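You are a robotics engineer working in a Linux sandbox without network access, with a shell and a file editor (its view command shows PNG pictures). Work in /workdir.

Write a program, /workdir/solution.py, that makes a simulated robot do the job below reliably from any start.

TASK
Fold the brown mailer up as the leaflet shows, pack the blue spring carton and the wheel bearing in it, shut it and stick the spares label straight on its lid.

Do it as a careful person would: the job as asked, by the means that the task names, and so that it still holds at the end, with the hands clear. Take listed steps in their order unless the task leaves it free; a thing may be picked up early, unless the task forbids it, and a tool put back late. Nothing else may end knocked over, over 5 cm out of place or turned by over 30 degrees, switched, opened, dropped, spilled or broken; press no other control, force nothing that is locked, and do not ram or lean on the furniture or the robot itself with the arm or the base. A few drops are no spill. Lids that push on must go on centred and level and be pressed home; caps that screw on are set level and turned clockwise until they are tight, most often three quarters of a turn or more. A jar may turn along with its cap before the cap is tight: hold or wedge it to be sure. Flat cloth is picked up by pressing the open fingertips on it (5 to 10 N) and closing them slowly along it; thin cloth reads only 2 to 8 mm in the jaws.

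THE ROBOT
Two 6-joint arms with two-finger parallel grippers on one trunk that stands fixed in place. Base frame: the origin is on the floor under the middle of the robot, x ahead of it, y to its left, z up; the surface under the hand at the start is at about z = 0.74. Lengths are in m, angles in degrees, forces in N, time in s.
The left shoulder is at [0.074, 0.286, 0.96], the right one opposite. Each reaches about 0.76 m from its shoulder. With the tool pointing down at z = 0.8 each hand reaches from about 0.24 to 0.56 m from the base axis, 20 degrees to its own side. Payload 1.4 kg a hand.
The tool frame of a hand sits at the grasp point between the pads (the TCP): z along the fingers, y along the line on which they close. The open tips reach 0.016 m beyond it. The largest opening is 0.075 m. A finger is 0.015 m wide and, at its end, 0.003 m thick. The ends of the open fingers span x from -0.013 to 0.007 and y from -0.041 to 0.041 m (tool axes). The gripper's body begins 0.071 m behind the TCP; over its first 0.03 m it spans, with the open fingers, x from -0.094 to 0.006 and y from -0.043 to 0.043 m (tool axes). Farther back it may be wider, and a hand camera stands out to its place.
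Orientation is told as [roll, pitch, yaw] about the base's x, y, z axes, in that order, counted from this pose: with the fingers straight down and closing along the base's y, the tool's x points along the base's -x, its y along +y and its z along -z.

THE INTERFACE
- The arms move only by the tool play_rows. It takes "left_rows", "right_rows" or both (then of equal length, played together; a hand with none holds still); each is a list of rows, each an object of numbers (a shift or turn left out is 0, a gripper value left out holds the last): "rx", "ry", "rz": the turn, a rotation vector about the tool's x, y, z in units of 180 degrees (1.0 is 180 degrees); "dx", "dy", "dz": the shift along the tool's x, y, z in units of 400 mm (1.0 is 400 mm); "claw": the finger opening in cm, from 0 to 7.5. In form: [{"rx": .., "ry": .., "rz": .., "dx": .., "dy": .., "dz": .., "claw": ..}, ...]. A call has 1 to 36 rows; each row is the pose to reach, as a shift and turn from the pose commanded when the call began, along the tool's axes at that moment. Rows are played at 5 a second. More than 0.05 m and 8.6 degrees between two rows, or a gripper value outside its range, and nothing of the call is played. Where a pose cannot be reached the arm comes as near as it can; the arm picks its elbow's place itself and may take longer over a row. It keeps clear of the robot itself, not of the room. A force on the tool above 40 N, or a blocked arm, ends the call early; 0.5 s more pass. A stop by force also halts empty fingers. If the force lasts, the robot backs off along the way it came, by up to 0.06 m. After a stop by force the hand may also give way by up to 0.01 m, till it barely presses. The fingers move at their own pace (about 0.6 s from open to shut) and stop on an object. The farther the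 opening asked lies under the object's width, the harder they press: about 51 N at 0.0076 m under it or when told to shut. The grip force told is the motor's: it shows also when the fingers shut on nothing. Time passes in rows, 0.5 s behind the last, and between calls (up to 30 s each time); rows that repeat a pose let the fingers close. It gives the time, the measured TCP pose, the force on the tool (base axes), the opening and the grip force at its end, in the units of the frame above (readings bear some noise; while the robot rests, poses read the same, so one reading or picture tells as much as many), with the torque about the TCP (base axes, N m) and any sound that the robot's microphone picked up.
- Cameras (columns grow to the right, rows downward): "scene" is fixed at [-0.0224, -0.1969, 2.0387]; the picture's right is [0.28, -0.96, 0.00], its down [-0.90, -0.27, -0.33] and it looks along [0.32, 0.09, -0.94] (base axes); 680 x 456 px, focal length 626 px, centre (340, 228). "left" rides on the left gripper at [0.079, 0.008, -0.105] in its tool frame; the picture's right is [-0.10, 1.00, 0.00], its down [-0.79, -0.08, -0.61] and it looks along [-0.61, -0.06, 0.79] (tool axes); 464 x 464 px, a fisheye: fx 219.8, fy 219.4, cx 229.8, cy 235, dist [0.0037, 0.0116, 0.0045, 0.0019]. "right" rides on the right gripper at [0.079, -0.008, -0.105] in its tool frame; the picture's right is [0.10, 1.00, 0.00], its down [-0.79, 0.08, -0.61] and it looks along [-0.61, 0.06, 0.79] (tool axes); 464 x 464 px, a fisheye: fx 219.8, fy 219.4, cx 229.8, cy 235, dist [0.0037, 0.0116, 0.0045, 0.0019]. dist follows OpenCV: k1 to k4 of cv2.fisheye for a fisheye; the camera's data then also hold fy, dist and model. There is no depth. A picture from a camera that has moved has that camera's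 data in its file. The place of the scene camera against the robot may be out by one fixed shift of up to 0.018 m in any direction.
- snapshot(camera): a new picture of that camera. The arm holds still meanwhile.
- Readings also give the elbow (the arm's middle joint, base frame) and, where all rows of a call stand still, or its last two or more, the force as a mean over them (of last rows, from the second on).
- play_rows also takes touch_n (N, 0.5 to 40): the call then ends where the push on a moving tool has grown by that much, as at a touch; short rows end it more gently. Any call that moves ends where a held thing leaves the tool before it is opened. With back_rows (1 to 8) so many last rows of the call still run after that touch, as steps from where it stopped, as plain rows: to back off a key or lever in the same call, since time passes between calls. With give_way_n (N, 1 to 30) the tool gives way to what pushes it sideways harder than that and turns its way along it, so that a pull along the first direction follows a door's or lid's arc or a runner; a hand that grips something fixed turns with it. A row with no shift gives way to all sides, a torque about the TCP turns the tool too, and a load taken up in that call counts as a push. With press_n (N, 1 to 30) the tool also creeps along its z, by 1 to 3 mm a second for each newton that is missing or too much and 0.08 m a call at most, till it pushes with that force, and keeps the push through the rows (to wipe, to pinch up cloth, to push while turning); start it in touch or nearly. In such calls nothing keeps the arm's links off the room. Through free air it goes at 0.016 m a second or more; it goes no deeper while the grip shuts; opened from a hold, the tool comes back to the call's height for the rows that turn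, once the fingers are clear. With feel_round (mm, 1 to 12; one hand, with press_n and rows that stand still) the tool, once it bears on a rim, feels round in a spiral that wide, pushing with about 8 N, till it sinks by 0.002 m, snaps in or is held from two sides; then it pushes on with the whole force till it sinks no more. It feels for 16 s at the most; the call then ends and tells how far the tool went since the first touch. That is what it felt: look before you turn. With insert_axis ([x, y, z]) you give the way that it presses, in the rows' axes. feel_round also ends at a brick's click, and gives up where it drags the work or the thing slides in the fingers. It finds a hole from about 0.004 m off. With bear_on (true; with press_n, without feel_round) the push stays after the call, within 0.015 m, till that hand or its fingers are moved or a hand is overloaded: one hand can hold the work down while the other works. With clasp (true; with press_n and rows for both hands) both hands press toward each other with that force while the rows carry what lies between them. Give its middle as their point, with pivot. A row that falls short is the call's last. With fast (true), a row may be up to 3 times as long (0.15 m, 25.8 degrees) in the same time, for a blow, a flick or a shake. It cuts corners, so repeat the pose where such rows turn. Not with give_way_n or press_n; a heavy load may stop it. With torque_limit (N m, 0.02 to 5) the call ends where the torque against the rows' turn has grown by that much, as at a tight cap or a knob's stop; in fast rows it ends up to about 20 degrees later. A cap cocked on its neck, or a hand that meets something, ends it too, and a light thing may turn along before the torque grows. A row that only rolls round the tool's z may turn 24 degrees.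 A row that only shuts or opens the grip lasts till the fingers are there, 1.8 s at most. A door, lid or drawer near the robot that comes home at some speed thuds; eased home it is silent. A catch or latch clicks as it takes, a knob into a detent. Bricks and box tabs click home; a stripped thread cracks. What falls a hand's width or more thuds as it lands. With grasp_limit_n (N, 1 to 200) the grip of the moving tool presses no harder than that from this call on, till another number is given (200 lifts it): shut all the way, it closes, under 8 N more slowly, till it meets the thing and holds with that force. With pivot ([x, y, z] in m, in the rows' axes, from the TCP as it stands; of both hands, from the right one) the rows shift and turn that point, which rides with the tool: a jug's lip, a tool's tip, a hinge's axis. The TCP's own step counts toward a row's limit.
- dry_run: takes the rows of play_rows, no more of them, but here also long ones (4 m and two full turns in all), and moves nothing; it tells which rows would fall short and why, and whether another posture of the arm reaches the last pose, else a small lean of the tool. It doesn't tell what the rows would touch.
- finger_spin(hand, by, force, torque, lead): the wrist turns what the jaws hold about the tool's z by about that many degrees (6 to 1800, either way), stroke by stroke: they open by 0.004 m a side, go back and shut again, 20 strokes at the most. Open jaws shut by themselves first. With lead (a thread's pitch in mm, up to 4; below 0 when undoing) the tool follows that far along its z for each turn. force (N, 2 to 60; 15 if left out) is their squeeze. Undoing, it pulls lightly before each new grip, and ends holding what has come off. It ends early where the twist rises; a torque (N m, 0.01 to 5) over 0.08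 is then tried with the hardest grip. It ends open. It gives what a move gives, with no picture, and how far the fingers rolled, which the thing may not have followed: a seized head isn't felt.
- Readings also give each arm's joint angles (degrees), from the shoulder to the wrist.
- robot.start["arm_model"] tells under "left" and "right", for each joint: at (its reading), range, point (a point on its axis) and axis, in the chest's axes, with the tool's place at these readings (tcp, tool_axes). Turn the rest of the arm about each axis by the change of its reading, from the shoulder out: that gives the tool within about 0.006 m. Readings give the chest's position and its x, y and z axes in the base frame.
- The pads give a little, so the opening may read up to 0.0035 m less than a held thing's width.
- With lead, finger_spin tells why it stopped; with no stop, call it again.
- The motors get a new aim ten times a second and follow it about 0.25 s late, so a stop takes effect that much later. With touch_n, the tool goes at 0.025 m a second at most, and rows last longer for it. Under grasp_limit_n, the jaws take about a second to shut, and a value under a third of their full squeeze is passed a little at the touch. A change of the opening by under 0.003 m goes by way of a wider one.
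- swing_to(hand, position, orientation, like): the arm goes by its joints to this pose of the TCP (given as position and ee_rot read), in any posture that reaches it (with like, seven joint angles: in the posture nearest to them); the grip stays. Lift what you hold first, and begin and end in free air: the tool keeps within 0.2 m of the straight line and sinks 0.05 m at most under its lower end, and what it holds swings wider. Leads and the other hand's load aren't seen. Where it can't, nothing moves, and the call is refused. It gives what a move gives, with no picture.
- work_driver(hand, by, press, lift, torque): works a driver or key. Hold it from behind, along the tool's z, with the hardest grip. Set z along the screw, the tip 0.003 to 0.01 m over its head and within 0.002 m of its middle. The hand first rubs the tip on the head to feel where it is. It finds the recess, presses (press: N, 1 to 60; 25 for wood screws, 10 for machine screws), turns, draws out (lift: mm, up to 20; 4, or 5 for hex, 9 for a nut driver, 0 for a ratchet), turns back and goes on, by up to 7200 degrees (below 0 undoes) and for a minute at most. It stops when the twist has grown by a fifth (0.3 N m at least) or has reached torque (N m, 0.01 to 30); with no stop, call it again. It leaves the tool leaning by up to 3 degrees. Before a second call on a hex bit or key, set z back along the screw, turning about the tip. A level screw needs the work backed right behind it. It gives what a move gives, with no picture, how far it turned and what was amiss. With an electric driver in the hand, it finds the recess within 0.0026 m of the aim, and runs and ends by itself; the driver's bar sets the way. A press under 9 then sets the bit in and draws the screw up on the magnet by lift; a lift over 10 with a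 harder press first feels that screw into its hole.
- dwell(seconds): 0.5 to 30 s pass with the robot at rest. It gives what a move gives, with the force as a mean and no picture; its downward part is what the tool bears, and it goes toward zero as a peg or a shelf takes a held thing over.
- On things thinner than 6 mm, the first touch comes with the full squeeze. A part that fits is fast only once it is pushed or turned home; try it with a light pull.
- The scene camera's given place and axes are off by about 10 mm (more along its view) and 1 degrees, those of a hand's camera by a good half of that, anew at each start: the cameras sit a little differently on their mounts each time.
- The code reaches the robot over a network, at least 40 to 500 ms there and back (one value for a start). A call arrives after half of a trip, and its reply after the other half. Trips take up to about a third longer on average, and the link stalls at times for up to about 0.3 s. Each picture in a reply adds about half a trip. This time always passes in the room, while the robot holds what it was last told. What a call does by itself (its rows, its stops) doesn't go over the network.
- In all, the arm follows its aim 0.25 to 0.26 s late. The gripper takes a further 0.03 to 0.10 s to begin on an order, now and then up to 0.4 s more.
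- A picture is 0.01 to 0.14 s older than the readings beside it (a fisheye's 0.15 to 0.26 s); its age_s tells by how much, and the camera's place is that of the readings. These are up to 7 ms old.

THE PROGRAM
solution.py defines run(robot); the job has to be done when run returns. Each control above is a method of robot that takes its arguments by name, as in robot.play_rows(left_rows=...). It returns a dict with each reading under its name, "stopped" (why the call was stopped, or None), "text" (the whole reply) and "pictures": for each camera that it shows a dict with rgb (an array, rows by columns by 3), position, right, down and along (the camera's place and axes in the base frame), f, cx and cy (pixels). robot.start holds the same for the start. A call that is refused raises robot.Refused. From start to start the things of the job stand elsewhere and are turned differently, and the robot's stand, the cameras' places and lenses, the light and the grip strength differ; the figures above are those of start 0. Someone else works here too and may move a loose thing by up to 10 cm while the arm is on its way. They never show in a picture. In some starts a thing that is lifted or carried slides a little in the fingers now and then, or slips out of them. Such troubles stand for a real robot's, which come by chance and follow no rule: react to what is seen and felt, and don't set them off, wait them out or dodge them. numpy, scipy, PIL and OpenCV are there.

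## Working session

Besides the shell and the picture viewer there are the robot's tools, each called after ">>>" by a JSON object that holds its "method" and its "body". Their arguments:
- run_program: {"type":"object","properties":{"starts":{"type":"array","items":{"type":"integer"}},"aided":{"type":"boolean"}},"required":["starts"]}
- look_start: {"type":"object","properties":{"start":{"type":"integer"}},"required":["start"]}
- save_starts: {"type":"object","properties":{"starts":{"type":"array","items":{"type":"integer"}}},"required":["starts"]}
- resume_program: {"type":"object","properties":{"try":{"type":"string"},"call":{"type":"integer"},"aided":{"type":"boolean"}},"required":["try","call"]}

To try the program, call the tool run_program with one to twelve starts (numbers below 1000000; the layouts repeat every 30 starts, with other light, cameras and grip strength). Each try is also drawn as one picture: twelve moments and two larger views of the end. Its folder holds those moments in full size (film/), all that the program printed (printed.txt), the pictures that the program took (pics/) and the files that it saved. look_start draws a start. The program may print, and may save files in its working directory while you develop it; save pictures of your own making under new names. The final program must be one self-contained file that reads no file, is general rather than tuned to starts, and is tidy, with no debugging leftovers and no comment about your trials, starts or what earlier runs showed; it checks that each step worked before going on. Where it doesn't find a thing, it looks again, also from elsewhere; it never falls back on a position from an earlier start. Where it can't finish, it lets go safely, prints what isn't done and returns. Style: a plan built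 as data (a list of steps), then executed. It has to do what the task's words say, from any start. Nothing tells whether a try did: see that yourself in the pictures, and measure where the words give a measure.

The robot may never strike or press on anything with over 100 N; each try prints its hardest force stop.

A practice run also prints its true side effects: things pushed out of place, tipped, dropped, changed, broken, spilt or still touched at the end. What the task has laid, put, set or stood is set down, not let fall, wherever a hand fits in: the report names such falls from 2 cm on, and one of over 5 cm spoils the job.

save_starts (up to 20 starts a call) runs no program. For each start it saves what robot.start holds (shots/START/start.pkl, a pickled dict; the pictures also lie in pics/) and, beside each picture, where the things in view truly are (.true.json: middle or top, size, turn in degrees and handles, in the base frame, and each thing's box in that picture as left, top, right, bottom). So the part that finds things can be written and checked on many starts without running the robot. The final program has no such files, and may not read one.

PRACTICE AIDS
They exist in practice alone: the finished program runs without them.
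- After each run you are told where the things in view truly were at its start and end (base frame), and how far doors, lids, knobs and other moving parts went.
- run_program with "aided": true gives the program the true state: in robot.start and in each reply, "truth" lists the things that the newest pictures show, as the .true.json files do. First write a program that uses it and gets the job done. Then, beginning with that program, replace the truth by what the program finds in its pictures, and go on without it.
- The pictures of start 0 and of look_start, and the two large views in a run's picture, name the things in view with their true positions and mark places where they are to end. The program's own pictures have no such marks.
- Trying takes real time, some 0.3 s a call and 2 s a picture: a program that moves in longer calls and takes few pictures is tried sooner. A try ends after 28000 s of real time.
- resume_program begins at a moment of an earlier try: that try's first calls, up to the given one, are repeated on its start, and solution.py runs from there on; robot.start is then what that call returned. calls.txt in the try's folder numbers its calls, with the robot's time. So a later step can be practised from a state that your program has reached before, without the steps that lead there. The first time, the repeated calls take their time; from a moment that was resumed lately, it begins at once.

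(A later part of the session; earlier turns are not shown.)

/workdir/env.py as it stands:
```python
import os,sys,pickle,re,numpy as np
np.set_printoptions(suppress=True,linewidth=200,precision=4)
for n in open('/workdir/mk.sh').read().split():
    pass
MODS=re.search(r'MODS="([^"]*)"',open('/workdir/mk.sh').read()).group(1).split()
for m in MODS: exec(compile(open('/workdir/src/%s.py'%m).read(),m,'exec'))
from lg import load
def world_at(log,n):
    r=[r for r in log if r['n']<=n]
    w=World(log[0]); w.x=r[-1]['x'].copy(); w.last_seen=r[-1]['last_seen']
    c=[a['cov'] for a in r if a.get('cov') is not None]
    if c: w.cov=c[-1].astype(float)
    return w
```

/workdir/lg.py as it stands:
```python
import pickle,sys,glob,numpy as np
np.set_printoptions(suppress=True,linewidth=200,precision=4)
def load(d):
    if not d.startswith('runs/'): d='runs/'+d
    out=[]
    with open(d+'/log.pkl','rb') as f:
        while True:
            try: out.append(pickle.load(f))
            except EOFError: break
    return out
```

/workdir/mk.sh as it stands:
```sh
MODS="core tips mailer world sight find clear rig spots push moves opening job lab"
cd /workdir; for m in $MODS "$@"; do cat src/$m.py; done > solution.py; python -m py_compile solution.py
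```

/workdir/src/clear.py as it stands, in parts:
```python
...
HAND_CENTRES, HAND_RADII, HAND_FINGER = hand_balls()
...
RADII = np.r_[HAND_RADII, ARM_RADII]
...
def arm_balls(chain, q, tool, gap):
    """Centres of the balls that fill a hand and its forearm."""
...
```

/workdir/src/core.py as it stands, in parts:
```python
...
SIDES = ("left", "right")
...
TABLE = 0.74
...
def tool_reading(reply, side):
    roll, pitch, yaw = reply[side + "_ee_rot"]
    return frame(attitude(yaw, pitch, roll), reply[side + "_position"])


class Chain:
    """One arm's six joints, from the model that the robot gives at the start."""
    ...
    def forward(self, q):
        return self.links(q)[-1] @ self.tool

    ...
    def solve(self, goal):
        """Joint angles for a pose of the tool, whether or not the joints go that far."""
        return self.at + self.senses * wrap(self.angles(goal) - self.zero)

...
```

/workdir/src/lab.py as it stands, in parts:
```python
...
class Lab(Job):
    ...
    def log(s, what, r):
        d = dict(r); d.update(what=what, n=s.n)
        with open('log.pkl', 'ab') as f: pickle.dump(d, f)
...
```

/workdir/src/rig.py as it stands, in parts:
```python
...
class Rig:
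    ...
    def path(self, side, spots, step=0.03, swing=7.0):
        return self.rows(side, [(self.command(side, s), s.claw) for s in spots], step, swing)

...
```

>>> {"method": "run_program", "body": {"starts": [0,3,9,11], "aided": true}}

```text
start 0: the program ran to its end; ended at 221 s after 95 calls; force stops 1, the hardest at 40 N; side effects: none; picture: runs/041_start0/film.png
truly, at the start (base frame, m): brown mailer middle [0.322, -0.147, 0.741], turned -98.0 degrees; blue spring carton middle [0.367, 0.288, 0.749], turned 104.0 degrees; brown mailer inside top [0.326, -0.148, 0.743], turned -98.0 degrees; wheel bearing middle [0.511, 0.111, 0.748], turned -177.0 degrees; spares label middle [0.431, -0.405, 0.815], turned -70.0 degrees; brown mailer right back ear middle [0.391, -0.272, 0.741], turned to 0.0 degrees (shut 90.0, open 0.0); brown mailer right outer wall middle [0.306, -0.269, 0.741], turned to -0.0 degrees (shut 90.0, open 0.0); brown mailer right wall top middle [0.301, -0.301, 0.741], turned to 0.0 degrees (shut 90.0, open 0.0); brown mailer back wall middle [0.407, -0.158, 0.741], turned to -0.0 degrees (shut 90.0, open 0.0); brown mailer right inner wall middle [0.297, -0.334, 0.741], turned to 0.0 degrees (shut 90.0, open 0.0); brown mailer left inner wall middle [0.347, 0.04, 0.741], turned to 0.0 degrees (shut 90.0, open 0.0); brown mailer left front ear middle [0.253, -0.022, 0.741], turned to -0.0 degrees (shut 90.0, open 0.0); brown mailer left wall top middle [0.342, 0.008, 0.741], turned to 0.0 degrees (shut 90.0, open 0.0); brown mailer right lid wing middle [0.478, -0.272, 0.741], turned to 0.0 degrees (shut 90.0, open 0.0); brown mailer right front ear middle [0.223, -0.25, 0.741], turned to -0.0 degrees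 (shut 90.0, open 0.0); brown mailer left outer wall middle [0.338, -0.025, 0.741], turned to -0.0 degrees (shut 90.0, open 0.0)
truly, at the end (base frame, m): brown mailer middle [0.41, 0.165, 0.742], turned -12.0 degrees; blue spring carton middle [0.316, 0.521, 0.749], turned -138.0 degrees; brown mailer inside top [0.411, 0.168, 0.743], turned -12.0 degrees; wheel bearing middle [0.576, 0.524, 0.748], turned -138.0 degrees; spares label middle [0.431, -0.405, 0.815], turned -70.0 degrees; brown mailer tuck flap middle [0.46, 0.406, 0.758], turned to 35.6 degrees (shut 90.0, open 0.0); brown mailer lid middle [0.445, 0.331, 0.742], turned to 0.4 degrees (shut 90.0, open 0.0); brown mailer right lid wing middle [0.547, 0.311, 0.742], turned to 0.1 degrees (shut 90.0, open 0.0); brown mailer left lid wing middle [0.344, 0.353, 0.742], turned to 0.3 degrees (shut 90.0, open 0.0); brown mailer back wall middle [0.428, 0.249, 0.742], turned to -0.0 degrees (shut 90.0, open 0.0); brown mailer right back ear middle [0.54, 0.224, 0.742], turned to 0.2 degrees (shut 90.0, open 0.0); brown mailer left back ear middle [0.315, 0.271, 0.742], turned to 0.1 degrees (shut 90.0, open 0.0); label feeder middle [0.466, -0.392, 0.777], turned -70.0 degrees; brown mailer right outer wall middle [0.531, 0.139, 0.742], turned to 0.0 degrees (shut 90.0, open 0.0); brown mailer left outer wall middle [0.29, 0.19, 0.742], turned to 0.0 degrees (shut 90.0, open 0.0); brown mailer right wall top middle [0.563, 0.133, 0.742], turned to 0.0 degrees (shut 90.0, open 0.0)
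truly, parts that move: brown mailer right back ear turns from 90 (shut) to 0 (open) degrees: 0 at the start, 0 to 0.2 on the way, 0.2 at the end; brown mailer right outer wall turns from 90 (shut) to 0 (open) degrees: -0 at the start, -0 to 0.1 on the way, 0 at the end; brown mailer right wall top turns from 90 (shut) to 0 (open) degrees: 0 at the start, 0 to 0 on the way, 0 at the end; brown mailer back wall turns from 90 (shut) to 0 (open) degrees: -0 at the start, -0.1 to 1 on the way, -0 at the end; brown mailer right inner wall turns from 90 (shut) to 0 (open) degrees: 0 at the start, 0 to 0 on the way, 0 at the end; brown mailer left inner wall turns from 90 (shut) to 0 (open) degrees: 0 at the start, 0 to 0 on the way, 0 at the end; brown mailer left front ear turns from 90 (shut) to 0 (open) degrees: -0 at the start, -0 to -0 on the way, 0 at the end; brown mailer left wall top turns from 90 (shut) to 0 (open) degrees: 0 at the start, 0 to 0 on the way, 0 at the end

start 3: the program ran to its end; ended at 41 s after 19 calls; force stops 0; side effects: none; picture: runs/041_start3/film.png
truly, at the start (base frame, m): brown mailer middle [0.396, 0.046, 0.741], turned 172.0 degrees; blue spring carton middle [0.258, 0.419, 0.749], turned -56.0 degrees; brown mailer inside top [0.396, 0.042, 0.743], turned 172.0 degrees; wheel bearing middle [0.378, 0.259, 0.748], turned 40.0 degrees; spares label middle [0.47, -0.313, 0.815], turned -59.0 degrees; brown mailer lid middle [0.372, -0.123, 0.741], turned to -0.0 degrees (shut 90.0, open 0.0); brown mailer right lid wing middle [0.269, -0.109, 0.741], turned to 0.0 degrees (shut 90.0, open 0.0); brown mailer back wall middle [0.384, -0.04, 0.741], turned to -0.0 degrees (shut 90.0, open 0.0); brown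 mailer right back ear middle [0.27, -0.021, 0.741], turned to 0.0 degrees (shut 90.0, open 0.0); brown mailer tuck flap middle [0.36, -0.203, 0.741], turned to -0.0 degrees (shut 90.0, open 0.0); brown mailer right front ear middle [0.295, 0.146, 0.741], turned to -0.0 degrees (shut 90.0, open 0.0); brown mailer left lid wing middle [0.474, -0.139, 0.741], turned to 0.0 degrees (shut 90.0, open 0.0); brown mailer right outer wall middle [0.275, 0.063, 0.741], turned to -0.0 degrees (shut 90.0, open 0.0); brown mailer front wall middle [0.409, 0.13, 0.741], turned to 0.0 degrees (shut 90.0, open 0.0); brown mailer left back ear middle [0.498, -0.055, 0.741], turned to 0.0 degrees (shut 90.0, open 0.0); brown mailer right wall top middle [0.242, 0.068, 0.741], turned to -0.0 degrees (shut 90.0, open 0.0)
truly, at the end (base frame, m): brown mailer middle [0.396, 0.046, 0.741], turned 172.0 degrees; blue spring carton middle [0.258, 0.419, 0.749], turned -56.0 degrees; brown mailer inside top [0.396, 0.042, 0.743], turned 172.0 degrees; wheel bearing middle [0.378, 0.259, 0.748], turned 40.0 degrees; spares label middle [0.47, -0.313, 0.815], turned -59.0 degrees; brown mailer right front ear middle [0.295, 0.146, 0.741], turned to -0.0 degrees (shut 90.0, open 0.0); label feeder middle [0.503, -0.294, 0.777], turned -59.0 degrees; brown mailer front wall middle [0.409, 0.13, 0.741], turned to 0.0 degrees (shut 90.0, open 0.0); brown mailer right inner wall middle [0.21, 0.073, 0.741], turned to 0.0 degrees (shut 90.0, open 0.0); brown mailer right wall top middle [0.242, 0.068, 0.741], turned to -0.0 degrees (shut 90.0, open 0.0); brown mailer right outer wall middle [0.275, 0.063, 0.741], turned to -0.0 degrees (shut 90.0, open 0.0); brown mailer tuck flap middle [0.36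, -0.203, 0.741], turned to -0.0 degrees (shut 90.0, open 0.0); brown mailer left front ear middle [0.522, 0.113, 0.741], turned to -0.0 degrees (shut 90.0, open 0.0); brown mailer lid middle [0.372, -0.123, 0.741], turned to -0.0 degrees (shut 90.0, open 0.0); brown mailer left lid wing middle [0.474, -0.139, 0.741], turned to 0.0 degrees (shut 90.0, open 0.0); brown mailer right back ear middle [0.27, -0.021, 0.741], turned to 0.0 degrees (shut 90.0, open 0.0)
truly, parts that move: brown mailer lid turns from 90 (shut) to 0 (open) degrees: -0 at the start, -0 to -0 on the way, -0 at the end; brown mailer right lid wing turns from 90 (shut) to 0 (open) degrees: 0 at the start, 0 to 0 on the way, 0 at the end; brown mailer back wall turns from 90 (shut) to 0 (open) degrees: -0 at the start, -0 to -0 on the way, -0 at the end; brown mailer right back ear turns from 90 (shut) to 0 (open) degrees: 0 at the start, 0 to 0 on the way, 0 at the end; brown mailer tuck flap turns from 90 (shut) to 0 (open) degrees: -0 at the start, -0 to -0 on the way, -0 at the end; brown mailer right front ear turns from 90 (shut) to 0 (open) degrees: -0 at the start, -0 to -0 on the way, -0 at the end; brown mailer left lid wing turns from 90 (shut) to 0 (open) degrees: 0 at the start, 0 to 0 on the way, 0 at the end; brown mailer right outer wall turns from 90 (shut) to 0 (open) degrees: -0 at the start, -0 to -0 on the way, -0 at the end

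start 9: the program ran to its end; ended at 275 s after 122 calls; force stops 0; side effects: none; picture: runs/041_start9/film.png
truly, at the start (base frame, m): brown mailer middle [0.329, -0.11, 0.741], turned -37.0 degrees; blue spring carton middle [0.454, 0.275, 0.749], turned -46.0 degrees; brown mailer inside top [0.332, -0.107, 0.743], turned -37.0 degrees; wheel bearing middle [0.304, 0.254, 0.748], turned -67.0 degrees; spares label middle [0.293, -0.425, 0.815], turned -98.0 degrees; brown mailer right front ear middle [0.37, -0.247, 0.741], turned to -0.0 degrees (shut 90.0, open 0.0); brown mailer front wall middle [0.277, -0.178, 0.741], turned to 0.0 degrees (shut 90.0, open 0.0); brown mailer right outer wall middle [0.427, -0.184, 0.741], turned to -0.0 degrees (shut 90.0, open 0.0); brown mailer right wall top middle [0.453, -0.204, 0.741], turned to 0.0 degrees (shut 90.0, open 0.0); brown mailer left back ear middle [0.289, 0.027, 0.741], turned to 0.0 degrees (shut 90.0, open 0.0); brown mailer right inner wall middle [0.479, -0.223, 0.741], turned to 0.0 degrees (shut 90.0, open 0.0); brown mailer left lid wing middle [0.35, 0.089, 0.741], turned to 0.0 degrees (shut 90.0, open 0.0); brown mailer left wall top middle [0.205, -0.016, 0.741], turned to -0.0 degrees (shut 90.0, open 0.0); brown mailer left inner wall middle [0.179, 0.004, 0.741], turned to 0.0 degrees (shut 90.0, open 0.0); brown mailer left outer wall middle [0.231, -0.036, 0.741], turned to -0.0 degrees (shut 90.0, open 0.0); label feeder middle [0.331, -0.43, 0.777], turned -98.0 degrees
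truly, at the end (base frame, m): brown mailer middle [0.408, 0.149, 0.742], turned -20.0 degrees; blue spring carton middle [0.377, 0.54, 0.749], turned 38.0 degrees; brown mailer inside top [0.409, 0.153, 0.743], turned -20.0 degrees; wheel bearing middle [0.494, 0.555, 0.748], turned -22.0 degrees; spares label middle [0.293, -0.425, 0.815], turned -98.0 degrees; brown mailer front wall middle [0.388, 0.095, 0.771], turned to 87.0 degrees (shut 90.0, open 0.0); brown mailer left front ear middle [0.279, 0.13, 0.769], turned to -9.4 degrees (shut 90.0, open 0.0); brown mailer right front ear middle [0.494, 0.051, 0.769], turned to -9.4 degrees (shut 90.0, open 0.0); brown mailer left outer wall middle [0.292, 0.191, 0.742], turned to 0.2 degrees (shut 90.0, open 0.0); brown mailer back wall middle [0.438, 0.23, 0.742], turned to 0.0 degrees (shut 90.0, open 0.0); brown mailer right outer wall middle [0.523, 0.107, 0.742], turned to 0.1 degrees (shut 90.0, open 0.0); brown mailer left wall top middle [0.261, 0.203, 0.742], turned to 0.1 degrees (shut 90.0, open 0.0); label feeder middle [0.331, -0.43, 0.777], turned -98.0 degrees; brown mailer right wall top middle [0.554, 0.095, 0.742], turned to -0.0 degrees (shut 90.0, open 0.0); brown mailer left back ear middle [0.329, 0.268, 0.742], turned to 0.2 degrees (shut 90.0, open 0.0); brown mailer right back ear middle [0.545, 0.189, 0.742], turned to 0.2 degrees (shut 90.0, open 0.0)
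truly, parts that move: brown mailer right front ear turns from 90 (shut) to 0 (open) degrees: -0 at the start, -21.4 to 0.1 on the way, -9.4 at the end; brown mailer front wall turns from 90 (shut) to 0 (open) degrees: 0 at the start, 0 to 145.7 on the way, 87 at the end; brown mailer right outer wall turns from 90 (shut) to 0 (open) degrees: -0 at the start, -0 to 0.3 on the way, 0.1 at the end; brown mailer right wall top turns from 90 (shut) to 0 (open) degrees: 0 at the start, -0.1 to 0 on the way, -0 at the end; brown mailer left back ear turns from 90 (shut) to 0 (open) degrees: 0 at the start, 0 to 0.2 on the way, 0.2 at the end; brown mailer right inner wall turns from 90 (shut) to 0 (open) degrees: 0 at the start, 0 to 0.1 on the way, 0 at the end; brown mailer left lid wing turns from 90 (shut) to 0 (open) degrees: 0 at the start, 0 to 0.2 on the way, 0.2 at the end; brown mailer left wall top turns from 90 (shut) to 0 (open) degrees: -0 at the start, -0.1 to 0.1 on the way, 0.1 at the end

start 11: the program ran to its end; ended at 39 s after 19 calls; force stops 0; side effects: none; picture: runs/041_start11/film.png
truly, at the start (base frame, m): brown mailer middle [0.516, 0.01, 0.741], turned 33.0 degrees; blue spring carton middle [0.588, 0.413, 0.749], turned -65.0 degrees; brown mailer inside top [0.514, 0.014, 0.743], turned 33.0 degrees; wheel bearing middle [0.397, 0.394, 0.748], turned -160.0 degrees; spares label middle [0.518, -0.235, 0.815], turned -58.0 degrees; brown mailer left inner wall middle [0.358, -0.092, 0.741], turned to 0.0 degrees (shut 90.0, open 0.0); brown mailer left wall top middle [0.385, -0.075, 0.741], turned to 0.0 degrees (shut 90.0, open 0.0); brown mailer left back ear middle [0.374, 0.019, 0.741], turned to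 0.0 degrees (shut 90.0, open 0.0); brown mailer left outer wall middle [0.413, -0.057, 0.741], turned to -0.0 degrees (shut 90.0, open 0.0); brown mailer left lid wing middle [0.336, 0.098, 0.741], turned to 0.0 degrees (shut 90.0, open 0.0); brown mailer left front ear middle [0.466, -0.123, 0.741], turned to -0.0 degrees (shut 90.0, open 0.0); brown mailer back wall middle [0.469, 0.083, 0.741], turned to -0.0 degrees (shut 90.0, open 0.0); brown mailer lid middle [0.423, 0.153, 0.741], turned to -0.0 degrees (shut 90.0, open 0.0); brown mailer tuck flap middle [0.379, 0.221, 0.741], turned to -0.0 degrees (shut 90.0, open 0.0); label feeder middle [0.55, -0.215, 0.777], turned -58.0 degrees; brown mailer front wall middle [0.563, -0.061, 0.741], turned to 0.0 degrees (shut 90.0, open 0.0)
truly, at the end (base frame, m): brown mailer middle [0.516, 0.01, 0.741], turned 33.0 degrees; blue spring carton middle [0.588, 0.413, 0.749], turned -65.0 degrees; brown mailer inside top [0.514, 0.014, 0.743], turned 33.0 degrees; wheel bearing middle [0.397, 0.394, 0.748], turned -160.0 degrees; spares label middle [0.518, -0.235, 0.815], turned -58.0 degrees; brown mailer right lid wing middle [0.51, 0.211, 0.741], turned to 0.0 degrees (shut 90.0, open 0.0); brown mailer right back ear middle [0.566, 0.144, 0.741], turned to 0.0 degrees (shut 90.0, open 0.0); brown mailer tuck flap middle [0.379, 0.221, 0.741], turned to -0.0 degrees (shut 90.0, open 0.0); brown mailer lid middle [0.423, 0.153, 0.741], turned to -0.0 degrees (shut 90.0, open 0.0); brown mailer right inner wall middle [0.674, 0.113, 0.741], turned to 0.0 degrees (shut 90.0, open 0.0); brown mailer right wall top middle [0.647, 0.095, 0.741], turned to 0.0 degrees (shut 90.0, open 0.0); brown mailer right outer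 wall middle [0.619, 0.077, 0.741], turned to -0.0 degrees (shut 90.0, open 0.0); brown mailer back wall middle [0.469, 0.083, 0.741], turned to -0.0 degrees (shut 90.0, open 0.0); label feeder middle [0.55, -0.215, 0.777], turned -58.0 degrees; brown mailer left lid wing middle [0.336, 0.098, 0.741], turned to 0.0 degrees (shut 90.0, open 0.0); brown mailer right front ear middle [0.659, 0.002, 0.741], turned to -0.0 degrees (shut 90.0, open 0.0)
truly, parts that move: brown mailer left inner wall turns from 90 (shut) to 0 (open) degrees: 0 at the start, 0 to 0 on the way, 0 at the end; brown mailer left wall top turns from 90 (shut) to 0 (open) degrees: 0 at the start, 0 to 0 on the way, 0 at the end; brown mailer left back ear turns from 90 (shut) to 0 (open) degrees: 0 at the start, 0 to 0 on the way, 0 at the end; brown mailer left outer wall turns from 90 (shut) to 0 (open) degrees: -0 at the start, -0 to -0 on the way, -0 at the end; brown mailer left lid wing turns from 90 (shut) to 0 (open) degrees: 0 at the start, 0 to 0 on the way, 0 at the end; brown mailer left front ear turns from 90 (shut) to 0 (open) degrees: -0 at the start, -0 to -0 on the way, -0 at the end; brown mailer back wall turns from 90 (shut) to 0 (open) degrees: -0 at the start, -0 to -0 on the way, -0 at the end; brown mailer lid turns from 90 (shut) to 0 (open) degrees: -0 at the start, -0 to -0 on the way, -0 at the end
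```

```bash
cd /workdir; for s in 0 3 11 9; do echo == $s; cut -c1-150 runs/041_start$s/notes.txt; done
```

```text
== 0
5 look l 264 0.98 3 [6 -2 -3] dbox -14 -3 0.0
7 look l 151 0.96 1 [0 1 1] dbox -13 -2 -0.2
10 look r 269 0.96 4 [2 -10 2] dbox -5 3 0.4
12 look r 158 0.95 3 [1 -2 1] dbox -2 3 0.6
14 look s 277 1.00 0 dbox -3 3 0.5
16 see carton s [-4. 4.] -0
16 see bearing s [-4. 5.]
16 see feeder s [0. 4.] 0
16 see leaflet s (0.66 -0.12 2)
16 chose survey (0.40 0.18 -12) 14 front wall
16 STATION (0.40 0.18 -12) (0.18 0.00 0)
16 chose grip_for (0 -22) 58 softness
16 chose free_place (0.31 0.53 43) 24 trunk
18 look l 142 0.96 3 [-3 3 0] dbox -3 0 0.6
18 see carton l [-4. 1.] 0
19 take L[-442 -11 6]g75/0F[0 0 1] box 322 -147 -98
20 take L[-442 -12 4]g45/28F[0 1 1]
21 take L[-441 -16 36]g44/28F[0 2 -3]
23 set_dow L[-664 -98 15]g44/28F[-1 -1 0]
24 set_dow L[-665 -98 5]g44/28F[1 0 5]
25 set_dow L[-666 -96 4]g54/0F[1 -1 0]
26 put L[-663 -97 55]g54/0F[1 0 -2]
27 see carton l [-12. 8.] -0
27 chose grip_for (345 -22) 58 softness
27 chose free_place (0.57 0.53 39) 26 full stretch
29 look l 105 0.99 2 [1 1 2] dbox -5 0 0.6
29 see bearing l [-9. 3.]
30 take L[-282 151 9]g74/0F[0 -1 1]
31 take L[-282 150 8]g46/30F[0 0 1]
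32 take L[-283 144 34]g46/30F[-1 -2 -2]
34 set_dow L[-700 159 13]g46/30F[2 -3 -1]
35 set_dow L[-700 159 7]g46/30F[1 -3 2]
36 set_dow L[-701 164 8]g56/0F[1 -1 0]
37 put L[-701 162 56]g56/0F[0 0 0]
38 see bearing l [-16. 6.]
38 chose pick_up_way None 10 none
38 chose next_push 9 feeder
41 look r 75 0.99 3 [2 -2 -5] dbox -3 0 1.0
42 push_bl R[96 240 0]g0/34F[1 -3 4]
43 push_bl R[-103 246 3]g0/34F[0 3 2] box 321 -112 -65
44 push_bl R[-90 245 33]g0/34F[0 -1 -2]
45 push_bl R[-90 243 96]g0/33F[0 0 -1]
46 look r 59 0.98 0 [2 4 -1] dbox -2 -2 1.2
46 chose pick_up_way None 10 none
46 chose next_push 44 back wall
48 look r 108 0.99 3 [2 0 1] dbox -1 1 1.1
49 push_bl R[141 143 -1]g0/34F[1 0 5]
50 push_bl R[-57 237 3]g0/34F[1 -1 2] box 342 -64 -37
51 push_bl R[-43 233 33]g0/33F[0 2 0]
52 push_bl R[-44 233 97]g0/33F[-1 0 -1]
53 look r 89 0.99 1 [-48 31 -1] dbox -1 1 0.4
53 chose pick_up_way None 10 none
53 chose next_push 44 full stretch
55 look r 92 0.93 2 [2 -1 -1] dbox -3 3 0.5
56 push_bl R[138 -124 1]g0/33F[-1 -2 4]
57 push_bl R[141 9 1]g0/34F[0 -3 2] box 360 -12 -25
58 push_bl R[140 2 37]g0/34F[2 5 -1]
59 push_bl R[140 1 102]g0/34F[0 -1 -1]
60 look r 104 0.92 1 [15 33 0] dbox -4 4 1.1
60 chose pick_up_way (left tuck flap 1 -15 0 0.0) 18 softness
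60 chose drag_way 21 full stretch
60 PUSHED
60 chose pick_up_way (left tuck flap 1 -15 0 0.0) 18 softness
63 look l 101 0.99 2 [0 0 1] dbox -5 4 1.1
64 prise L[-4 251 -3]g74/0F[0 -1 19]
65 prise L[-4 249 -3]g65/14F[1 0 19] box 360 -9 -25
66 prise L[-5 245 3]g64/12F[2 2 17] tf=12
67 prise L[-4 247 8]g54/9F[3 2 15] tf=23
68 prise L[-13 242 44]g74/0F[0 0 -1] tf=6
69 look l 97 0.98 1 [1 1 -1] dbox -6 3 1.0
71 look l 90 0.99 7 [1 -2 0] dbox -7 5 1.3
72 prise L[-5 249 -4]g73/0F[1 -3 18]
73 prise L[-4 248 -3]g66/14F[2 -1 19]
74 prise L[-5 246 3]g62/11F[-1 1 18] tf=20
75 prise L[-4 248 8]g50/5F[2 2 10] tf=30
76 prise L[-12 240 43]g74/0F[-5 0 -1] tf=10
77 look l 84 0.99 1 [0 1 -1] dbox -7 4 1.0
79 look l 153 0.96 2 [2 0 1] dbox -8 4 1.1
80 scoop L[-1 279 16]g33/0F[5 4 -1]
81 look l 142 0.96 1 [0 0 0] dbox -8 4 1.2
82 scoop L[-3 252 15]g30/0F[2 1 0] box 357 -17 -24
83 scoop L[-2 254 29]g2/51F[0 -1 1] l=2 tf=32
84 scoop L[-4 236 38]g2/51F[-3 0 3] l=0 tf=70 box 360 -17 -24
85 scoop L[1 279 53]g36/0F[-2 0 0] tf=34
86 look l 169 0.97 0 [0 2 0] dbox -7 6 1.3
86 chose drag_way 18 full stretch
88 look l 127 0.96 0 [0 0 0] dbox -7 6 1.2
89 grasp L[-2 250 16]g30/0F[1 1 0]
90 grasp L[-1 247 19]g2/52F[0 0 0] tf=37
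91 drag L[-78 433 23]g2/51F[-1 0 0] tf=44 box 414 169 -13
92 release L[-12 240 61]g36/0F[-2 -5 0] tf=36 box 410 164 -12 tilt3
93 look l 109 0.78 24 [-17 19 -3] dbox 3 -1 1.3 tf+7
93 DRAGGED
93 chose pick_up_way (left front wall -1 -15 -60 0.0) 8 joint 4
94 !! stopped in the force on the tool passed its limit at 40 N (the readings
94 None L[-21 260 69]g74/0F[0 -1 1]
94 FAIL the left hand can't get to its place
95 look s 278 1.00 0 dbox -14 13 1.9 tf+7
== 3
5 look l 242 1.00 3 [5 -25 0] dbox -3 7 -0.6
7 look l 150 0.99 3 [2 2 -1] dbox -7 8 -0.6
10 look r 264 0.97 4 [6 0 -1] dbox -8 8 -1.0
12 look r 153 0.99 6 [2 0 -1] dbox -7 4 -0.6
14 look s 273 1.00 0 dbox -7 3 -0.8
16 see carton s NO
16 see carton l [-8. 8.] -1
16 see bearing s [-4. 5.]
16 see feeder s [-8. 4.] -0
16 see leaflet s (0.65 -0.07 5)
16 chose survey (0.37 0.21 -12) 14 front wall
16 STATION (0.37 0.21 -12) (0.17 0.00 0)
16 chose grip_for (180 -22) 16 trunk
16 chose free_place (0.30 0.62 -127) 34 trunk
18 look l 0 0.00 0 LOST [0 0 0] dbox -7 3 -0.8
18 see carton l NO
18 FAIL the carton isn't where it was
19 look s 275 1.00 0 dbox -7 3 -0.8
== 11
5 look l 277 1.00 3 [6 16 1] dbox 2 3 0.2
7 look l 183 0.99 1 [0 -1 -1] dbox 0 7 0.0
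10 look r 271 0.97 2 [1 5 1] dbox -1 4 0.0
12 look r 191 0.99 1 [0 -1 -1] dbox -1 4 0.1
14 look s 284 1.00 0 dbox -1 4 0.0
16 see carton s [-2. 5.] 0
16 see bearing s [-2. 4.]
16 see feeder s [1. 7.] 0
16 see leaflet s (0.77 0.02 0)
16 chose survey (0.43 0.12 -20) 14 front wall
16 STATION (0.43 0.12 -20) (0.28 0.00 0)
16 chose grip_for (20 -35.0 0 0) 38 full stretch
16 chose free_place (0.38 0.54 17) 51 table
18 look l 130 0.99 2 [0 0 -2] dbox -1 3 0.1
18 see carton l NO
18 FAIL the carton isn't where it was
19 look s 285 1.00 0 dbox -1 3 0.1
== 9
5 look l 223 1.00 1 [3 2 0] dbox -0 5 -0.9
7 look l 175 0.99 3 [2 0 2] dbox -1 -1 -0.5
10 look r 220 0.96 2 [2 -7 -2] dbox -3 -2 -0.9
12 look r 171 0.99 4 [-1 2 -1] dbox -6 -6 -0.9
14 look s 248 0.92 0 dbox -6 -6 -1.1
16 see carton s [1. -7.] -0
16 see bearing s [-0. -5.]
16 see feeder s [-8. -5.] 1
16 see leaflet s (0.64 0.02 -3)
16 chose survey (0.40 0.15 -20) 13 trunk
16 STATION (0.40 0.15 -20) (0.19 0.00 0)
16 chose grip_for (0 -22) 58 softness
16 chose free_place (0.38 0.54 37) 51 table
18 look l 137 0.99 1 [1 2 0] dbox -6 -7 -0.9
18 see carton l [1. -9.] -2
19 take L[-136 386 6]g75/0F[0 0 1] box 329 -110 -37
20 take L[-135 385 5]g44/31F[0 0 1]
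21 take L[-139 383 34]g44/31F[0 0 -2]
23 set_dow L[-360 545 13]g44/31F[-1 -5 1]
24 set_dow L[-359 546 6]g44/31F[-1 -2 4]
25 set_dow L[-359 549 6]g54/0F[0 -2 1]
26 put L[-359 546 56]g54/0F[1 0 -3]
27 see carton l [1. -3.] -1
27 chose grip_for (345 -10) 19 trunk
27 chose free_place (0.50 0.55 45) 23 full stretch
29 look l 146 0.97 2 [-1 1 0] dbox -6 -9 -0.6
29 see bearing l [-0. -8.]
30 take L[-243 274 5]g74/0F[0 0 1]
31 take L[-244 274 4]g46/26F[0 0 1]
32 take L[-248 272 35]g46/26F[0 -1 -2]
34 set_dow L[-274 630 15]g46/27F[0 0 0]
35 set_dow L[-275 628 4]g46/26F[-1 -4 3]
36 set_dow L[-275 628 5]g56/0F[0 -1 0]
37 put L[-274 629 57]g56/0F[0 1 0]
38 see bearing l [2. -8.]
38 chose pick_up_way None 10 none
38 chose next_push 40 full stretch
41 look r 57 0.84 4 [3 0 1] dbox -8 -9 -1.1
42 push_bl R[174 -71 4]g0/41F[-1 0 4]
43 push_bl R[185 47 5]g0/41F[-1 -5 3] box 359 -72 -18
44 push_bl R[182 32 35]g0/41F[2 4 -2]
45 push_bl R[182 31 99]g0/41F[0 0 -1]
46 look r 90 0.98 1 [-7 -7 -2] dbox -5 -9 -1.1
46 chose pick_up_way (left tuck flap 1 -15 0 0.0) 20 softness
46 chose drag_way 27 leaflet
46 PUSHED
46 chose pick_up_way (left tuck flap 1 -5 0 0.0) 28 softness
49 look l 108 0.98 2 [3 0 1] dbox -6 -8 -0.8
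50 prise L[-2 250 -2]g73/0F[1 -1 20]
51 prise L[-2 250 -2]g65/12F[0 0 19] box 360 -70 -18
52 prise L[-2 247 4]g64/13F[-2 2 19] tf=13
53 prise L[-2 247 9]g57/8F[3 0 18] tf=23
54 prise L[-4 243 45]g74/0F[0 1 -1] tf=6
55 look l 89 0.98 0 [1 0 0] dbox -9 -9 -1.1
57 look l 89 0.94 2 [0 -1 0] dbox -8 -8 -1.0
58 prise L[-3 250 -2]g74/0F[0 -2 20]
59 prise L[-3 249 -2]g67/13F[0 -1 20]
60 prise L[-2 246 4]g66/14F[2 0 19] tf=19
61 prise L[-2 251 9]g50/14F[5 2 17] tf=30
62 prise L[-5 245 45]g74/0F[0 1 0] tf=12
63 look l 76 0.97 2 [1 -1 0] dbox -9 -9 -1.1
65 look l 195 0.97 2 [0 0 0] dbox -9 -9 -0.9
66 scoop L[0 278 15]g30/0F[5 4 -2]
67 look l 183 0.97 1 [0 0 0] dbox -9 -9 -0.9
68 scoop L[-4 254 15]g30/0F[2 2 0] box 358 -73 -18
69 scoop L[-2 255 29]g2/53F[1 -1 0] l=2 tf=32 box 360 -76 -18
70 scoop L[-2 236 39]g2/53F[1 1 2] l=0 tf=70
71 scoop L[-1 279 51]g36/0F[-1 0 0] tf=34 box 361 -74 -18
72 look l 203 1.00 1 [1 2 0] dbox -8 -7 -0.6
72 chose drag_way 27 leaflet
74 look l 123 0.98 1 [0 0 1] dbox -8 -6 -0.6
75 grasp L[-1 248 20]g30/0F[0 1 2]
76 grasp L[-1 248 20]g2/53F[0 0 1] tf=38
78 drag L[-19 477 23]g2/53F[-1 -1 1] tf=45 box 405 151 -20
79 release L[0 277 57]g36/0F[-1 -3 1] tf=36
80 look l 136 0.97 1 [-1 4 0] dbox -6 -5 -0.4
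80 DRAGGED
80 chose pick_up_way (left front wall -1 -15 -35 0.0) 12 trunk
82 look l 129 0.97 3 [-1 3 0] dbox -7 -6 -0.4
83 prise L[-39 -86 -1]g74/0F[0 4 22]
84 prise L[-38 -88 0]g63/11F[-1 1 21]
85 prise L[-40 -85 5]g60/13F[2 -3 19] fw=12
86 prise L[-38 -84 10]g56/15F[0 -2 18] fw=20
87 prise L[-48 -81 44]g74/0F[0 0 0] fw=4
88 look l 122 0.99 0 [0 -1 0] dbox -5 -5 -0.4
90 look l 131 0.98 8 [0 3 0] dbox -6 -6 -0.5
91 prise L[-38 -87 -1]g74/0F[-1 4 21]
92 prise L[-38 -87 -1]g64/11F[0 1 20] box 403 148 -19
93 prise L[-37 -86 5]g60/12F[0 -2 20] fw=16
94 prise L[-37 -84 11]g56/10F[-1 -2 17] fw=27
95 prise L[-46 -79 46]g74/0F[1 0 -1] fw=6 box 404 150 -20
96 look l 121 0.98 0 [0 0 0] dbox -6 -5 -0.6
98 look l 128 0.97 2 [0 1 0] dbox -6 -6 -0.6
99 prise L[-39 -88 -1]g74/0F[-1 3 22]
100 prise L[-39 -88 -1]g62/12F[0 1 22] box 403 148 -20
101 prise L[-38 -87 6]g58/10F[1 -2 20] fw=18
102 prise L[-38 -85 12]g55/14F[0 -4 18] fw=31
103 prise L[-46 -77 45]g74/0F[1 0 0] fw=8
104 look l 119 0.98 1 [0 1 0] dbox -6 -5 -0.4
106 look l 153 0.99 1 [1 1 -1] dbox -7 -5 -0.5
107 scoop L[-37 -116 14]g30/0F[0 -1 0]
108 look l 143 0.99 4 [0 -1 -1] dbox -7 -5 -0.5
109 scoop L[-39 -90 14]g30/0F[0 -1 0] box 405 155 -20
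110 scoop L[-38 -88 31]g2/53F[0 0 0] fw=30 bw=2 box 409 157 -21 tilt2
111 scoop L[-38 -67 45]g2/53F[2 -1 4] fw=67 bw=-0
112 scoop L[-34 -111 51]g36/0F[-1 2 1] fw=32 box 407 155 -20
113 look l 166 0.98 1 [0 -5 0] dbox -8 -7 -0.6
113 chose front_way (left front wall -1 -25 0 0.0) 25 back wall
115 look l 96 0.97 1 [0 0 0] dbox -8 -7 -0.6
116 grasp L[-3 -80 15]g30/0F[0 -2 -1]
117 grasp L[-2 -78 19]g2/53F[0 -1 0] fw=36
118 bend L[1 -31 23]g3/52F[-4 -1 10] fw=142 bw=3 lfe=-10 rfe=-10 box 412 153 -20 tilt3
119 dwell fw=146 bw=0 lfe=-21 rfe=-21
120 bend L[-1 -58 30]g2/53F[-2 1 2] fw=88 lfe=-9 rfe=-9 box 409 153 -20
121 release L[-3 -60 70]g36/0F[1 0 0] box 408 149 -20
122 look s 207 1.00 2 dbox -7 -5 -0.6
```

```bash
cd /workdir && ls runs/041_start3/pics runs/041_start11/pics | head -60; cat mont.py; python - <<'E'
import lg
for d in lg.load('041_start0'):
    if d['n'] in (93,94,92): print(d['n'], d.get('text','')[:900])
E
```

```text
runs/041_start11/pics:
000_left.json
000_left.png
000_right.json
000_right.png
000_scene.json
000_scene.png
004_scene.json
004_scene.png
006_left.json
006_left.png
009_left.json
009_left.png
013_right.json
013_right.png
015_right.json
015_right.png
018_scene.json
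018_scene.png
019_left.json
019_left.png
020_right.json
020_right.png
023_left.json
023_left.png
024_scene.json
024_scene.png

runs/041_start3/pics:
000_left.json
000_left.png
000_right.json
000_right.png
000_scene.json
000_scene.png
004_scene.json
004_scene.png
006_left.json
006_left.png
009_left.json
009_left.png
013_right.json
013_right.png
015_right.json
015_right.png
018_scene.json
018_scene.png
019_left.json
019_left.png
020_right.json
020_right.png
023_left.json
023_left.png
024_scene.json
024_scene.png
import sys,glob,cv2,numpy as np
# mont.py run cam first last cols size [x0 y0 x1 y1]
run,cam,a,b,cols,size=sys.argv[1:7]; crop=list(map(int,sys.argv[7:11]))
fs=[f for f in sorted(glob.glob(f'/workdir/runs/{run}/pics/*_{cam}.png')) if int(a)<=int(f.split('/')[-1].split('_')[0])<=int(b)]
ims=[]
for f in fs:
    im=cv2.imread(f)
    if crop: im=im[crop[1]:crop[3],crop[0]:crop[2]]
    k=int(size)/im.shape[1]; im=cv2.resize(im,None,fx=k,fy=k,interpolation=cv2.INTER_AREA if k<1 else cv2.INTER_CUBIC); cv2.putText(im,f.split('/')[-1][:-4],(3,14),0,.45,(0,0,255),1); ims.append(im)
cols=int(cols); ims+=[ims[0]*0]*(-len(ims)%cols)
cv2.imwrite('/workdir/v/a.png',np.vstack([np.hstack(ims[i:i+cols]) for i in range(0,len(ims),cols)]))
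92 t: 217.3
left_position: [0.4492, 0.4269, 0.8088]
left_ee_rot: [-51.3, -10.0, 4.7]
left_contact_force: [-3.4, -4.7, -0.2]
left_wrist_torque: [-0.21, 0.35, -0.01]
left_finger_gap: 0.036
left_gripper_force: 0.4
left_joint angles: [-32.6, 68.9, 0.0, 50.7, 84.1, 42.2, -43.3]
left_elbow: [0.286, 0.4442, 1.0525]
right_position: [0.3265, -0.5012, 0.9567]
right_ee_rot: [-1.5, -13.5, -43.1]
right_contact_force: [0.9, -0.9, 0.3]
right_wrist_torque: [-0.05, 0.03, 0.01]
right_finger_gap: 0.0001
right_gripper_force: 34.0
right_joint angles: [-36.3, 10.9, 0.0, 97.0, 58.8, 93.1, 6.6]
right_elbow: [0.1135, -0.3428, 1.221]
left joints allow a turn about the tool's z of: [70.0, -170.0]
the left forearm leant on something, up to 17 N
chest position: [-0.0001, -0.0003, 0.9602]
chest axes: [[1.0, 0.0, 0.0001], [0.0, 1.0, 0.0003], [-0.0001, -0.0003, 1.0]]
93 taken
94 t: 220.0
left_position: [0.4577, 0.4263, 0.8211]
left_ee_rot: [-50.4, -11.4, 3.8]
left_contact_force: [-0.7, -1.2, 0.6]
left_wrist_torque: [-0.01, 0.04, 0.01]
left_finger_gap: 0.074
left_gripper_force: 0.1
left_joint angles: [-31.9, 68.6, 0.0, 47.6, 85.8, 42.3, -43.2]
left_elbow: [0.2866, 0.4415, 1.0566]
right_position: [0.3264, -0.5012, 0.9567]
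right_ee_rot: [-1.6, -13.5, -43.1]
right_contact_force: [-0.2, -0.2, -0.9]
right_wrist_torque: [0.01, -0.03, 0.02]
right_finger_gap: 0.0001
right_gripper_force: 33.5
right_joint angles: [-36.3, 11.0, 0.0, 97.0, 58.8, 93.2, 6.6]
right_elbow: [0.1162, -0.3398, 1.219]
left joints allow a turn about the tool's z of: [70.0, -170.0]
the left forearm leant on something, up to 15 N
chest position: [0.0, 0.0, 0.9602]
chest axes: [[1.0, 0.0, 0.0], [0.0, 1.0, 0.0], [0.0, 0.0, 1.0]]
stops so far: 1, the hardest at 40 N
stopped in row 3 (left hand): the force
```

```bash
cd /workdir && python - <<'E'
import cv2,numpy as np
a=[cv2.imread(f) for f in ('runs/041_start3/pics/023_left.png','runs/041_start11/pics/023_left.png')]
s=cv2.imread('runs/041_start0/pics/'+sorted(f for f in __import__('os').listdir('runs/041_start0/pics') if f.endswith('scene.png'))[-1])
s=cv2.resize(s,None,fx=464/456,fy=464/456)
cv2.imwrite('v/a.png',np.hstack(a+[s]))
E
ls runs/041_start0/film | tail -5; grep -c "leant" runs/041_start*/printed.txt; python - <<'E'
import lg
for r in ('041_start0','041_start9'):
  for d in lg.load(r):
    t=d.get('text','')
    for l in t.split('\n'):
        if 'leant' in l or 'stopped in' in l: print(r,d['n'],l[:400], [k for k in d if 'leant' in k])
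E
```

```text
07_123s.png
08_147s.png
09_174s.png
10_197s.png
11_221s.png
runs/041_start0/printed.txt:0
runs/041_start11/printed.txt:0
runs/041_start3/printed.txt:0
runs/041_start9/printed.txt:0
041_start0 92 the left forearm leant on something, up to 17 N ['the left forearm leant on something, up to 17 N']
041_start0 94 the left forearm leant on something, up to 15 N ['the left forearm leant on something, up to 15 N']
041_start0 94 stopped in row 3 (left hand): the force on the tool passed its limit at 40 N (the readings are from after the stop); the commanded pose is now the measured one ['the left forearm leant on something, up to 15 N']
```

View /workdir/v/a.png

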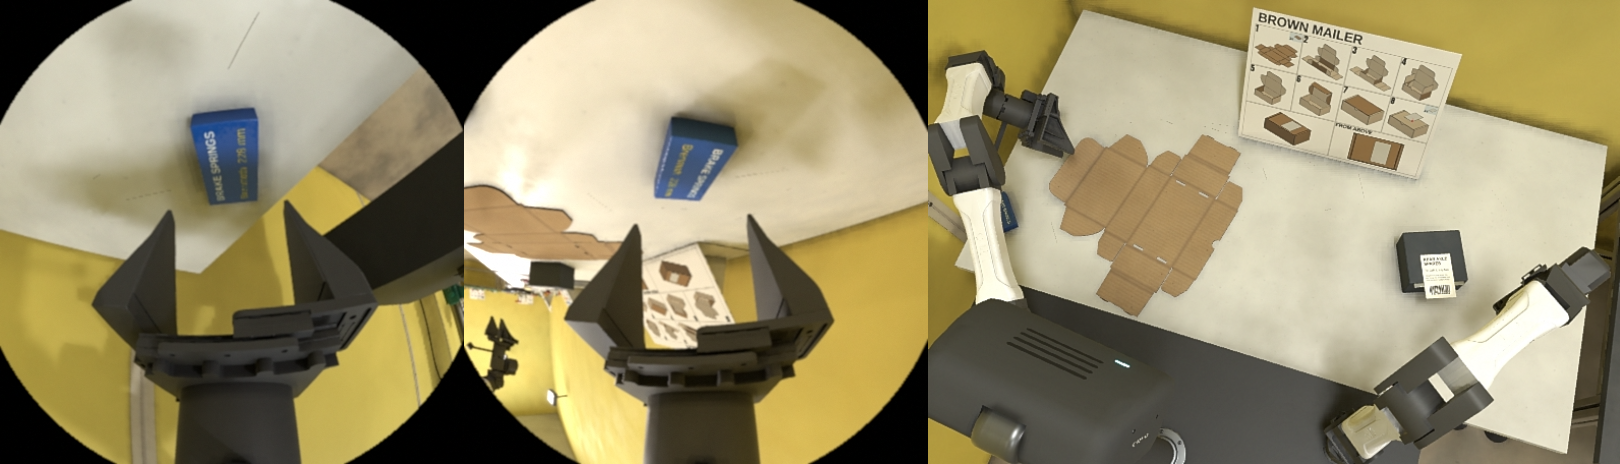

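```bash
cd /workdir && cat > v/t21.py <<'E'
import sys; sys.path.insert(0,'/workdir')
from env import *
import lg,glob,os
st=lg.load('041_start0')[0]
ch={s:Chain(st,s) for s in SIDES}
print(ch['left'].limits)
out=[]
for r in sorted(os.listdir('runs')):
    if not os.path.exists(f'runs/{r}/log.pkl'): continue
    try: D=lg.load(r)
    except Exception as e: continue
    for d in D:
        for k in d:
            if 'leant' in k:
                s='left' if 'left' in k else 'right'
                q=ch[s].solve(tool_reading(d,s)); B=arm_balls(ch[s],q,ch[s].forward(q),0.03)
                n=len(HAND_RADII); dd=cdist(B[:n],B[n+2:])-RADII[:n,None]-RADII[n+2:]
                print(r,d.get('n'),k,q.round(),'self %.0f'%(dd.min()*1000),np.unravel_index(dd.argmin(),dd.shape),'low %.0f'%((B[n:,2]-RADII[n:]-TABLE).min()*1000))
E
python v/t21.py | cut -c1-200 | tail -30
```

```text
[[-148.  173.]
 [ -88.  118.]
 [   2.  175.]
 [ -88.   88.]
 [   2.  178.]
 [-118.  118.]]
009_start5 24 the right forearm leant on something, up to 5 N [ 33.  34. 116.   7.  67. -54.] self -8 (np.int64(56), np.int64(0)) low 171
009_start5 25 the right forearm leant on something, up to 7 N [ 33.  34. 116.   6.  67. -54.] self -8 (np.int64(56), np.int64(0)) low 172
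009_start5 26 the right forearm leant on something, up to 6 N [ 32.  34. 116.   7.  67. -55.] self -8 (np.int64(56), np.int64(0)) low 171
009_start5 27 the right forearm leant on something, up to 6 N [ 32.  34. 116.   7.  67. -54.] self -8 (np.int64(56), np.int64(0)) low 171
011_start3 8 the left forearm leant on something, up to 6 N [ 43.  48.  92.  50. 126.  34.] self -7 (np.int64(56), np.int64(0)) low 129
011_start3 20 the left forearm leant on something, up to 7 N [ 43.  39. 108.   4.  72.  38.] self -8 (np.int64(56), np.int64(0)) low 175
011_start3 23 the left forearm leant on something, up to 5 N [ 43.  39. 108.   4.  73.  36.] self -8 (np.int64(56), np.int64(0)) low 174
011_start3 24 the left forearm leant on something, up to 7 N [ 43.  40. 108.   4.  73.  35.] self -8 (np.int64(56), np.int64(0)) low 172
011_start3 26 the left forearm leant on something, up to 7 N [ 43.  39. 107.   3.  72.  39.] self -8 (np.int64(56), np.int64(0)) low 176
011_start3 32 the left forearm leant on something, up to 4 N [ 43.  39. 108.   3.  72.  36.] self -8 (np.int64(56), np.int64(0)) low 177
011_start3 33 the left forearm leant on something, up to 6 N [ 42.  39. 108.   3.  70.  40.] self -8 (np.int64(56), np.int64(0)) low 180
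011_start3 37 the left forearm leant on something, up to 6 N [ 43.  39. 108.   2.  71.  37.] self -8 (np.int64(56), np.int64(0)) low 178
011_start33 7 the left forearm leant on something, up to 7 N [ 45.  50.  89.  53. 127.  37.] self -7 (np.int64(56), np.int64(0)) low 126
011_start33 8 the left forearm leant on something, up to 5 N [ 45.  50.  88.  53. 127.  37.] self -7 (np.int64(56), np.int64(0)) low 125
011_start33 9 the left forearm leant on something, up to 5 N [ -6.  44. 119.   9.  29.   2.] self -7 (np.int64(56), np.int64(0)) low 88
041_start0 92 the left forearm leant on something, up to 17 N [-33.  69.  51.  84.  42. -43.] self -7 (np.int64(56), np.int64(0)) low 123
041_start0 94 the left forearm leant on something, up to 15 N [-32.  68.  48.  86.  42. -43.] self -7 (np.int64(56), np.int64(0)) low 139
```

```bash
cd /workdir && cat rs.py off.py env.py lg.py | cut -c1-220; cat v/t19.py | cut -c1-200
```

```text
"""Restore the rig at a call of a run: x=at(run,n)"""
from env import *
exec(compile(open('/workdir/src/lab.py').read().split('def run(')[0],'lab','exec'))
def at(run,n):
    x=Lab.__new__(Lab); os.chdir('/workdir/v')
    Lab.log=lambda *a:None
    class Rb: start=None; Refused=Exception
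    x.__init__(Rb(),(run,n)); os.chdir('/workdir'); return x
def near(x,side,k=4):
    c,r=x.balls(side)[0],RADII; d=BLANK.distances(x.world.panels(),c)-r; b=inverse(x.world.box())
    for i in np.argsort(d.min(1))[:k]:
        j=d[i].argmin(); loc=HAND_CENTRES[j]*1000 if j<len(HAND_CENTRES) else 'arm%d'%j
        print('  ',BLANK.names[i],'%.0f'%(d[i,j]*1000),'ball',loc,'at',(carry(b,c[j])*1000).round())
from env import *
import time
st=pickle.load(open('/workdir/shots/5/start.pkl','rb'))
class Off(Job):
    def __init__(s):
        s.world=World(st); s.reply=dict(st); s.things={}; s.aim={k:s.joints(k) for k in SIDES}
        s.far={k:s.balls(k,s.world.chains[k].solve(parking(k))) for k in SIDES}
    def set(s,**f):
        for n in BLANK.names[1:]:
            k=''.join(w[0] for w in n.split())
            if k in f: s.world.put_fold(n,f[k],1)
    def at(s,side,spot,gap=0): return s.balls(side,s.world.readings_for(side,spot.pose),gap if spot.claw is None else spot.claw)
x=Off()
def show(m): return '%3.0f %s'%(m[0]*1000,''.join(w[0] for w in m[1].split()).ljust(3))
import json,glob
def truths(s):
    T={}
    for a in glob.glob('/workdir/shots/%d/**/*.true.json'%s,recursive=True):
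        j=json.load(open(a)); j=j if isinstance(j,list) else j.get('things',j)
        for t in j: T[t['name']]=t
    return T
import os,sys,pickle,re,numpy as np
np.set_printoptions(suppress=True,linewidth=200,precision=4)
for n in open('/workdir/mk.sh').read().split():
    pass
MODS=re.search(r'MODS="([^"]*)"',open('/workdir/mk.sh').read()).group(1).split()
for m in MODS: exec(compile(open('/workdir/src/%s.py'%m).read(),m,'exec'))
from lg import load
def world_at(log,n):
    r=[r for r in log if r['n']<=n]
    w=World(log[0]); w.x=r[-1]['x'].copy(); w.last_seen=r[-1]['last_seen']
    c=[a['cov'] for a in r if a.get('cov') is not None]
    if c: w.cov=c[-1].astype(float)
    return w
import pickle,sys,glob,numpy as np
np.set_printoptions(suppress=True,linewidth=200,precision=4)
def load(d):
    if not d.startswith('runs/'): d='runs/'+d
    out=[]
    with open(d+'/log.pkl','rb') as f:
        while True:
            try: out.append(pickle.load(f))
            except EOFError: break
    return out
import sys; sys.path.insert(0,'/workdir')
from off import *
class Rb:
    def __init__(s,st): s.start=st
def setup(s):
    S=pickle.load(open('shots/%d/start.pkl'%s,'rb')); x=Job(Rb(S)); T=truths(s)
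    sh=x.prepare(Shot(S['pictures']['scene'],'scene',x.world)); m=T['brown mailer']
    d=frame(None,(*(m['centre'][:2]-locate(sh,mailer_looks(x.world),placed(.42,0,0),(.2,.3),rounds=2).pose[:2,3]),0))
    x.world.put_box(*m['centre'][:2],m['yaw'])
    lf=d@locate(sh,LOOKS['leaflet'],placed(.72,.05,0),(.2,.35),rounds=2).pose
    if s==0: lf=placed(.625,-.14,0)
    if s==6: lf=placed(.63,-.04,-6)
    x.things['leaflet']=Block('leaflet',lf); x.table=d@locate(sh,LOOKS['table'],placed(.25,0,0),(.17,0),0,rounds=1).pose
    t=T['spares label']; x.things['feeder']=Block('feeder',frame(turn(UP,t['yaw']),t['centre']))
    x.truth=T; return x
if __name__=='__main__':
  print(len(list(push_points())))
  for s in map(int,sys.argv[1:]):
    x=setup(s); t0=time.time(); P=PushPlan(x); t1=time.time()-t0; box=x.world.box(); o=[]
    for k in range(12):
        if x.pick_up_way(box,'tuck flap',('left',),.012,.012) is not None and abs(heading(box)+5)<35: break
        opts=P.options(box)
        if not opts: o.append('STUCK'); break
        c,side,st,n=opts[0]; box=st.after(box,n); o.append('%s%d:%.1f(%.2f %.2f %.0f)'%(side[0],n*2,c,*box[:2,3],heading(box)))
    b=x.world.box(); print(s,'%.0fs'%t1,'goal',(P.cost.values<.6).sum(),'(%.2f %.2f %.0f)'%(*b[:2,3],heading(b)),*o)
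```

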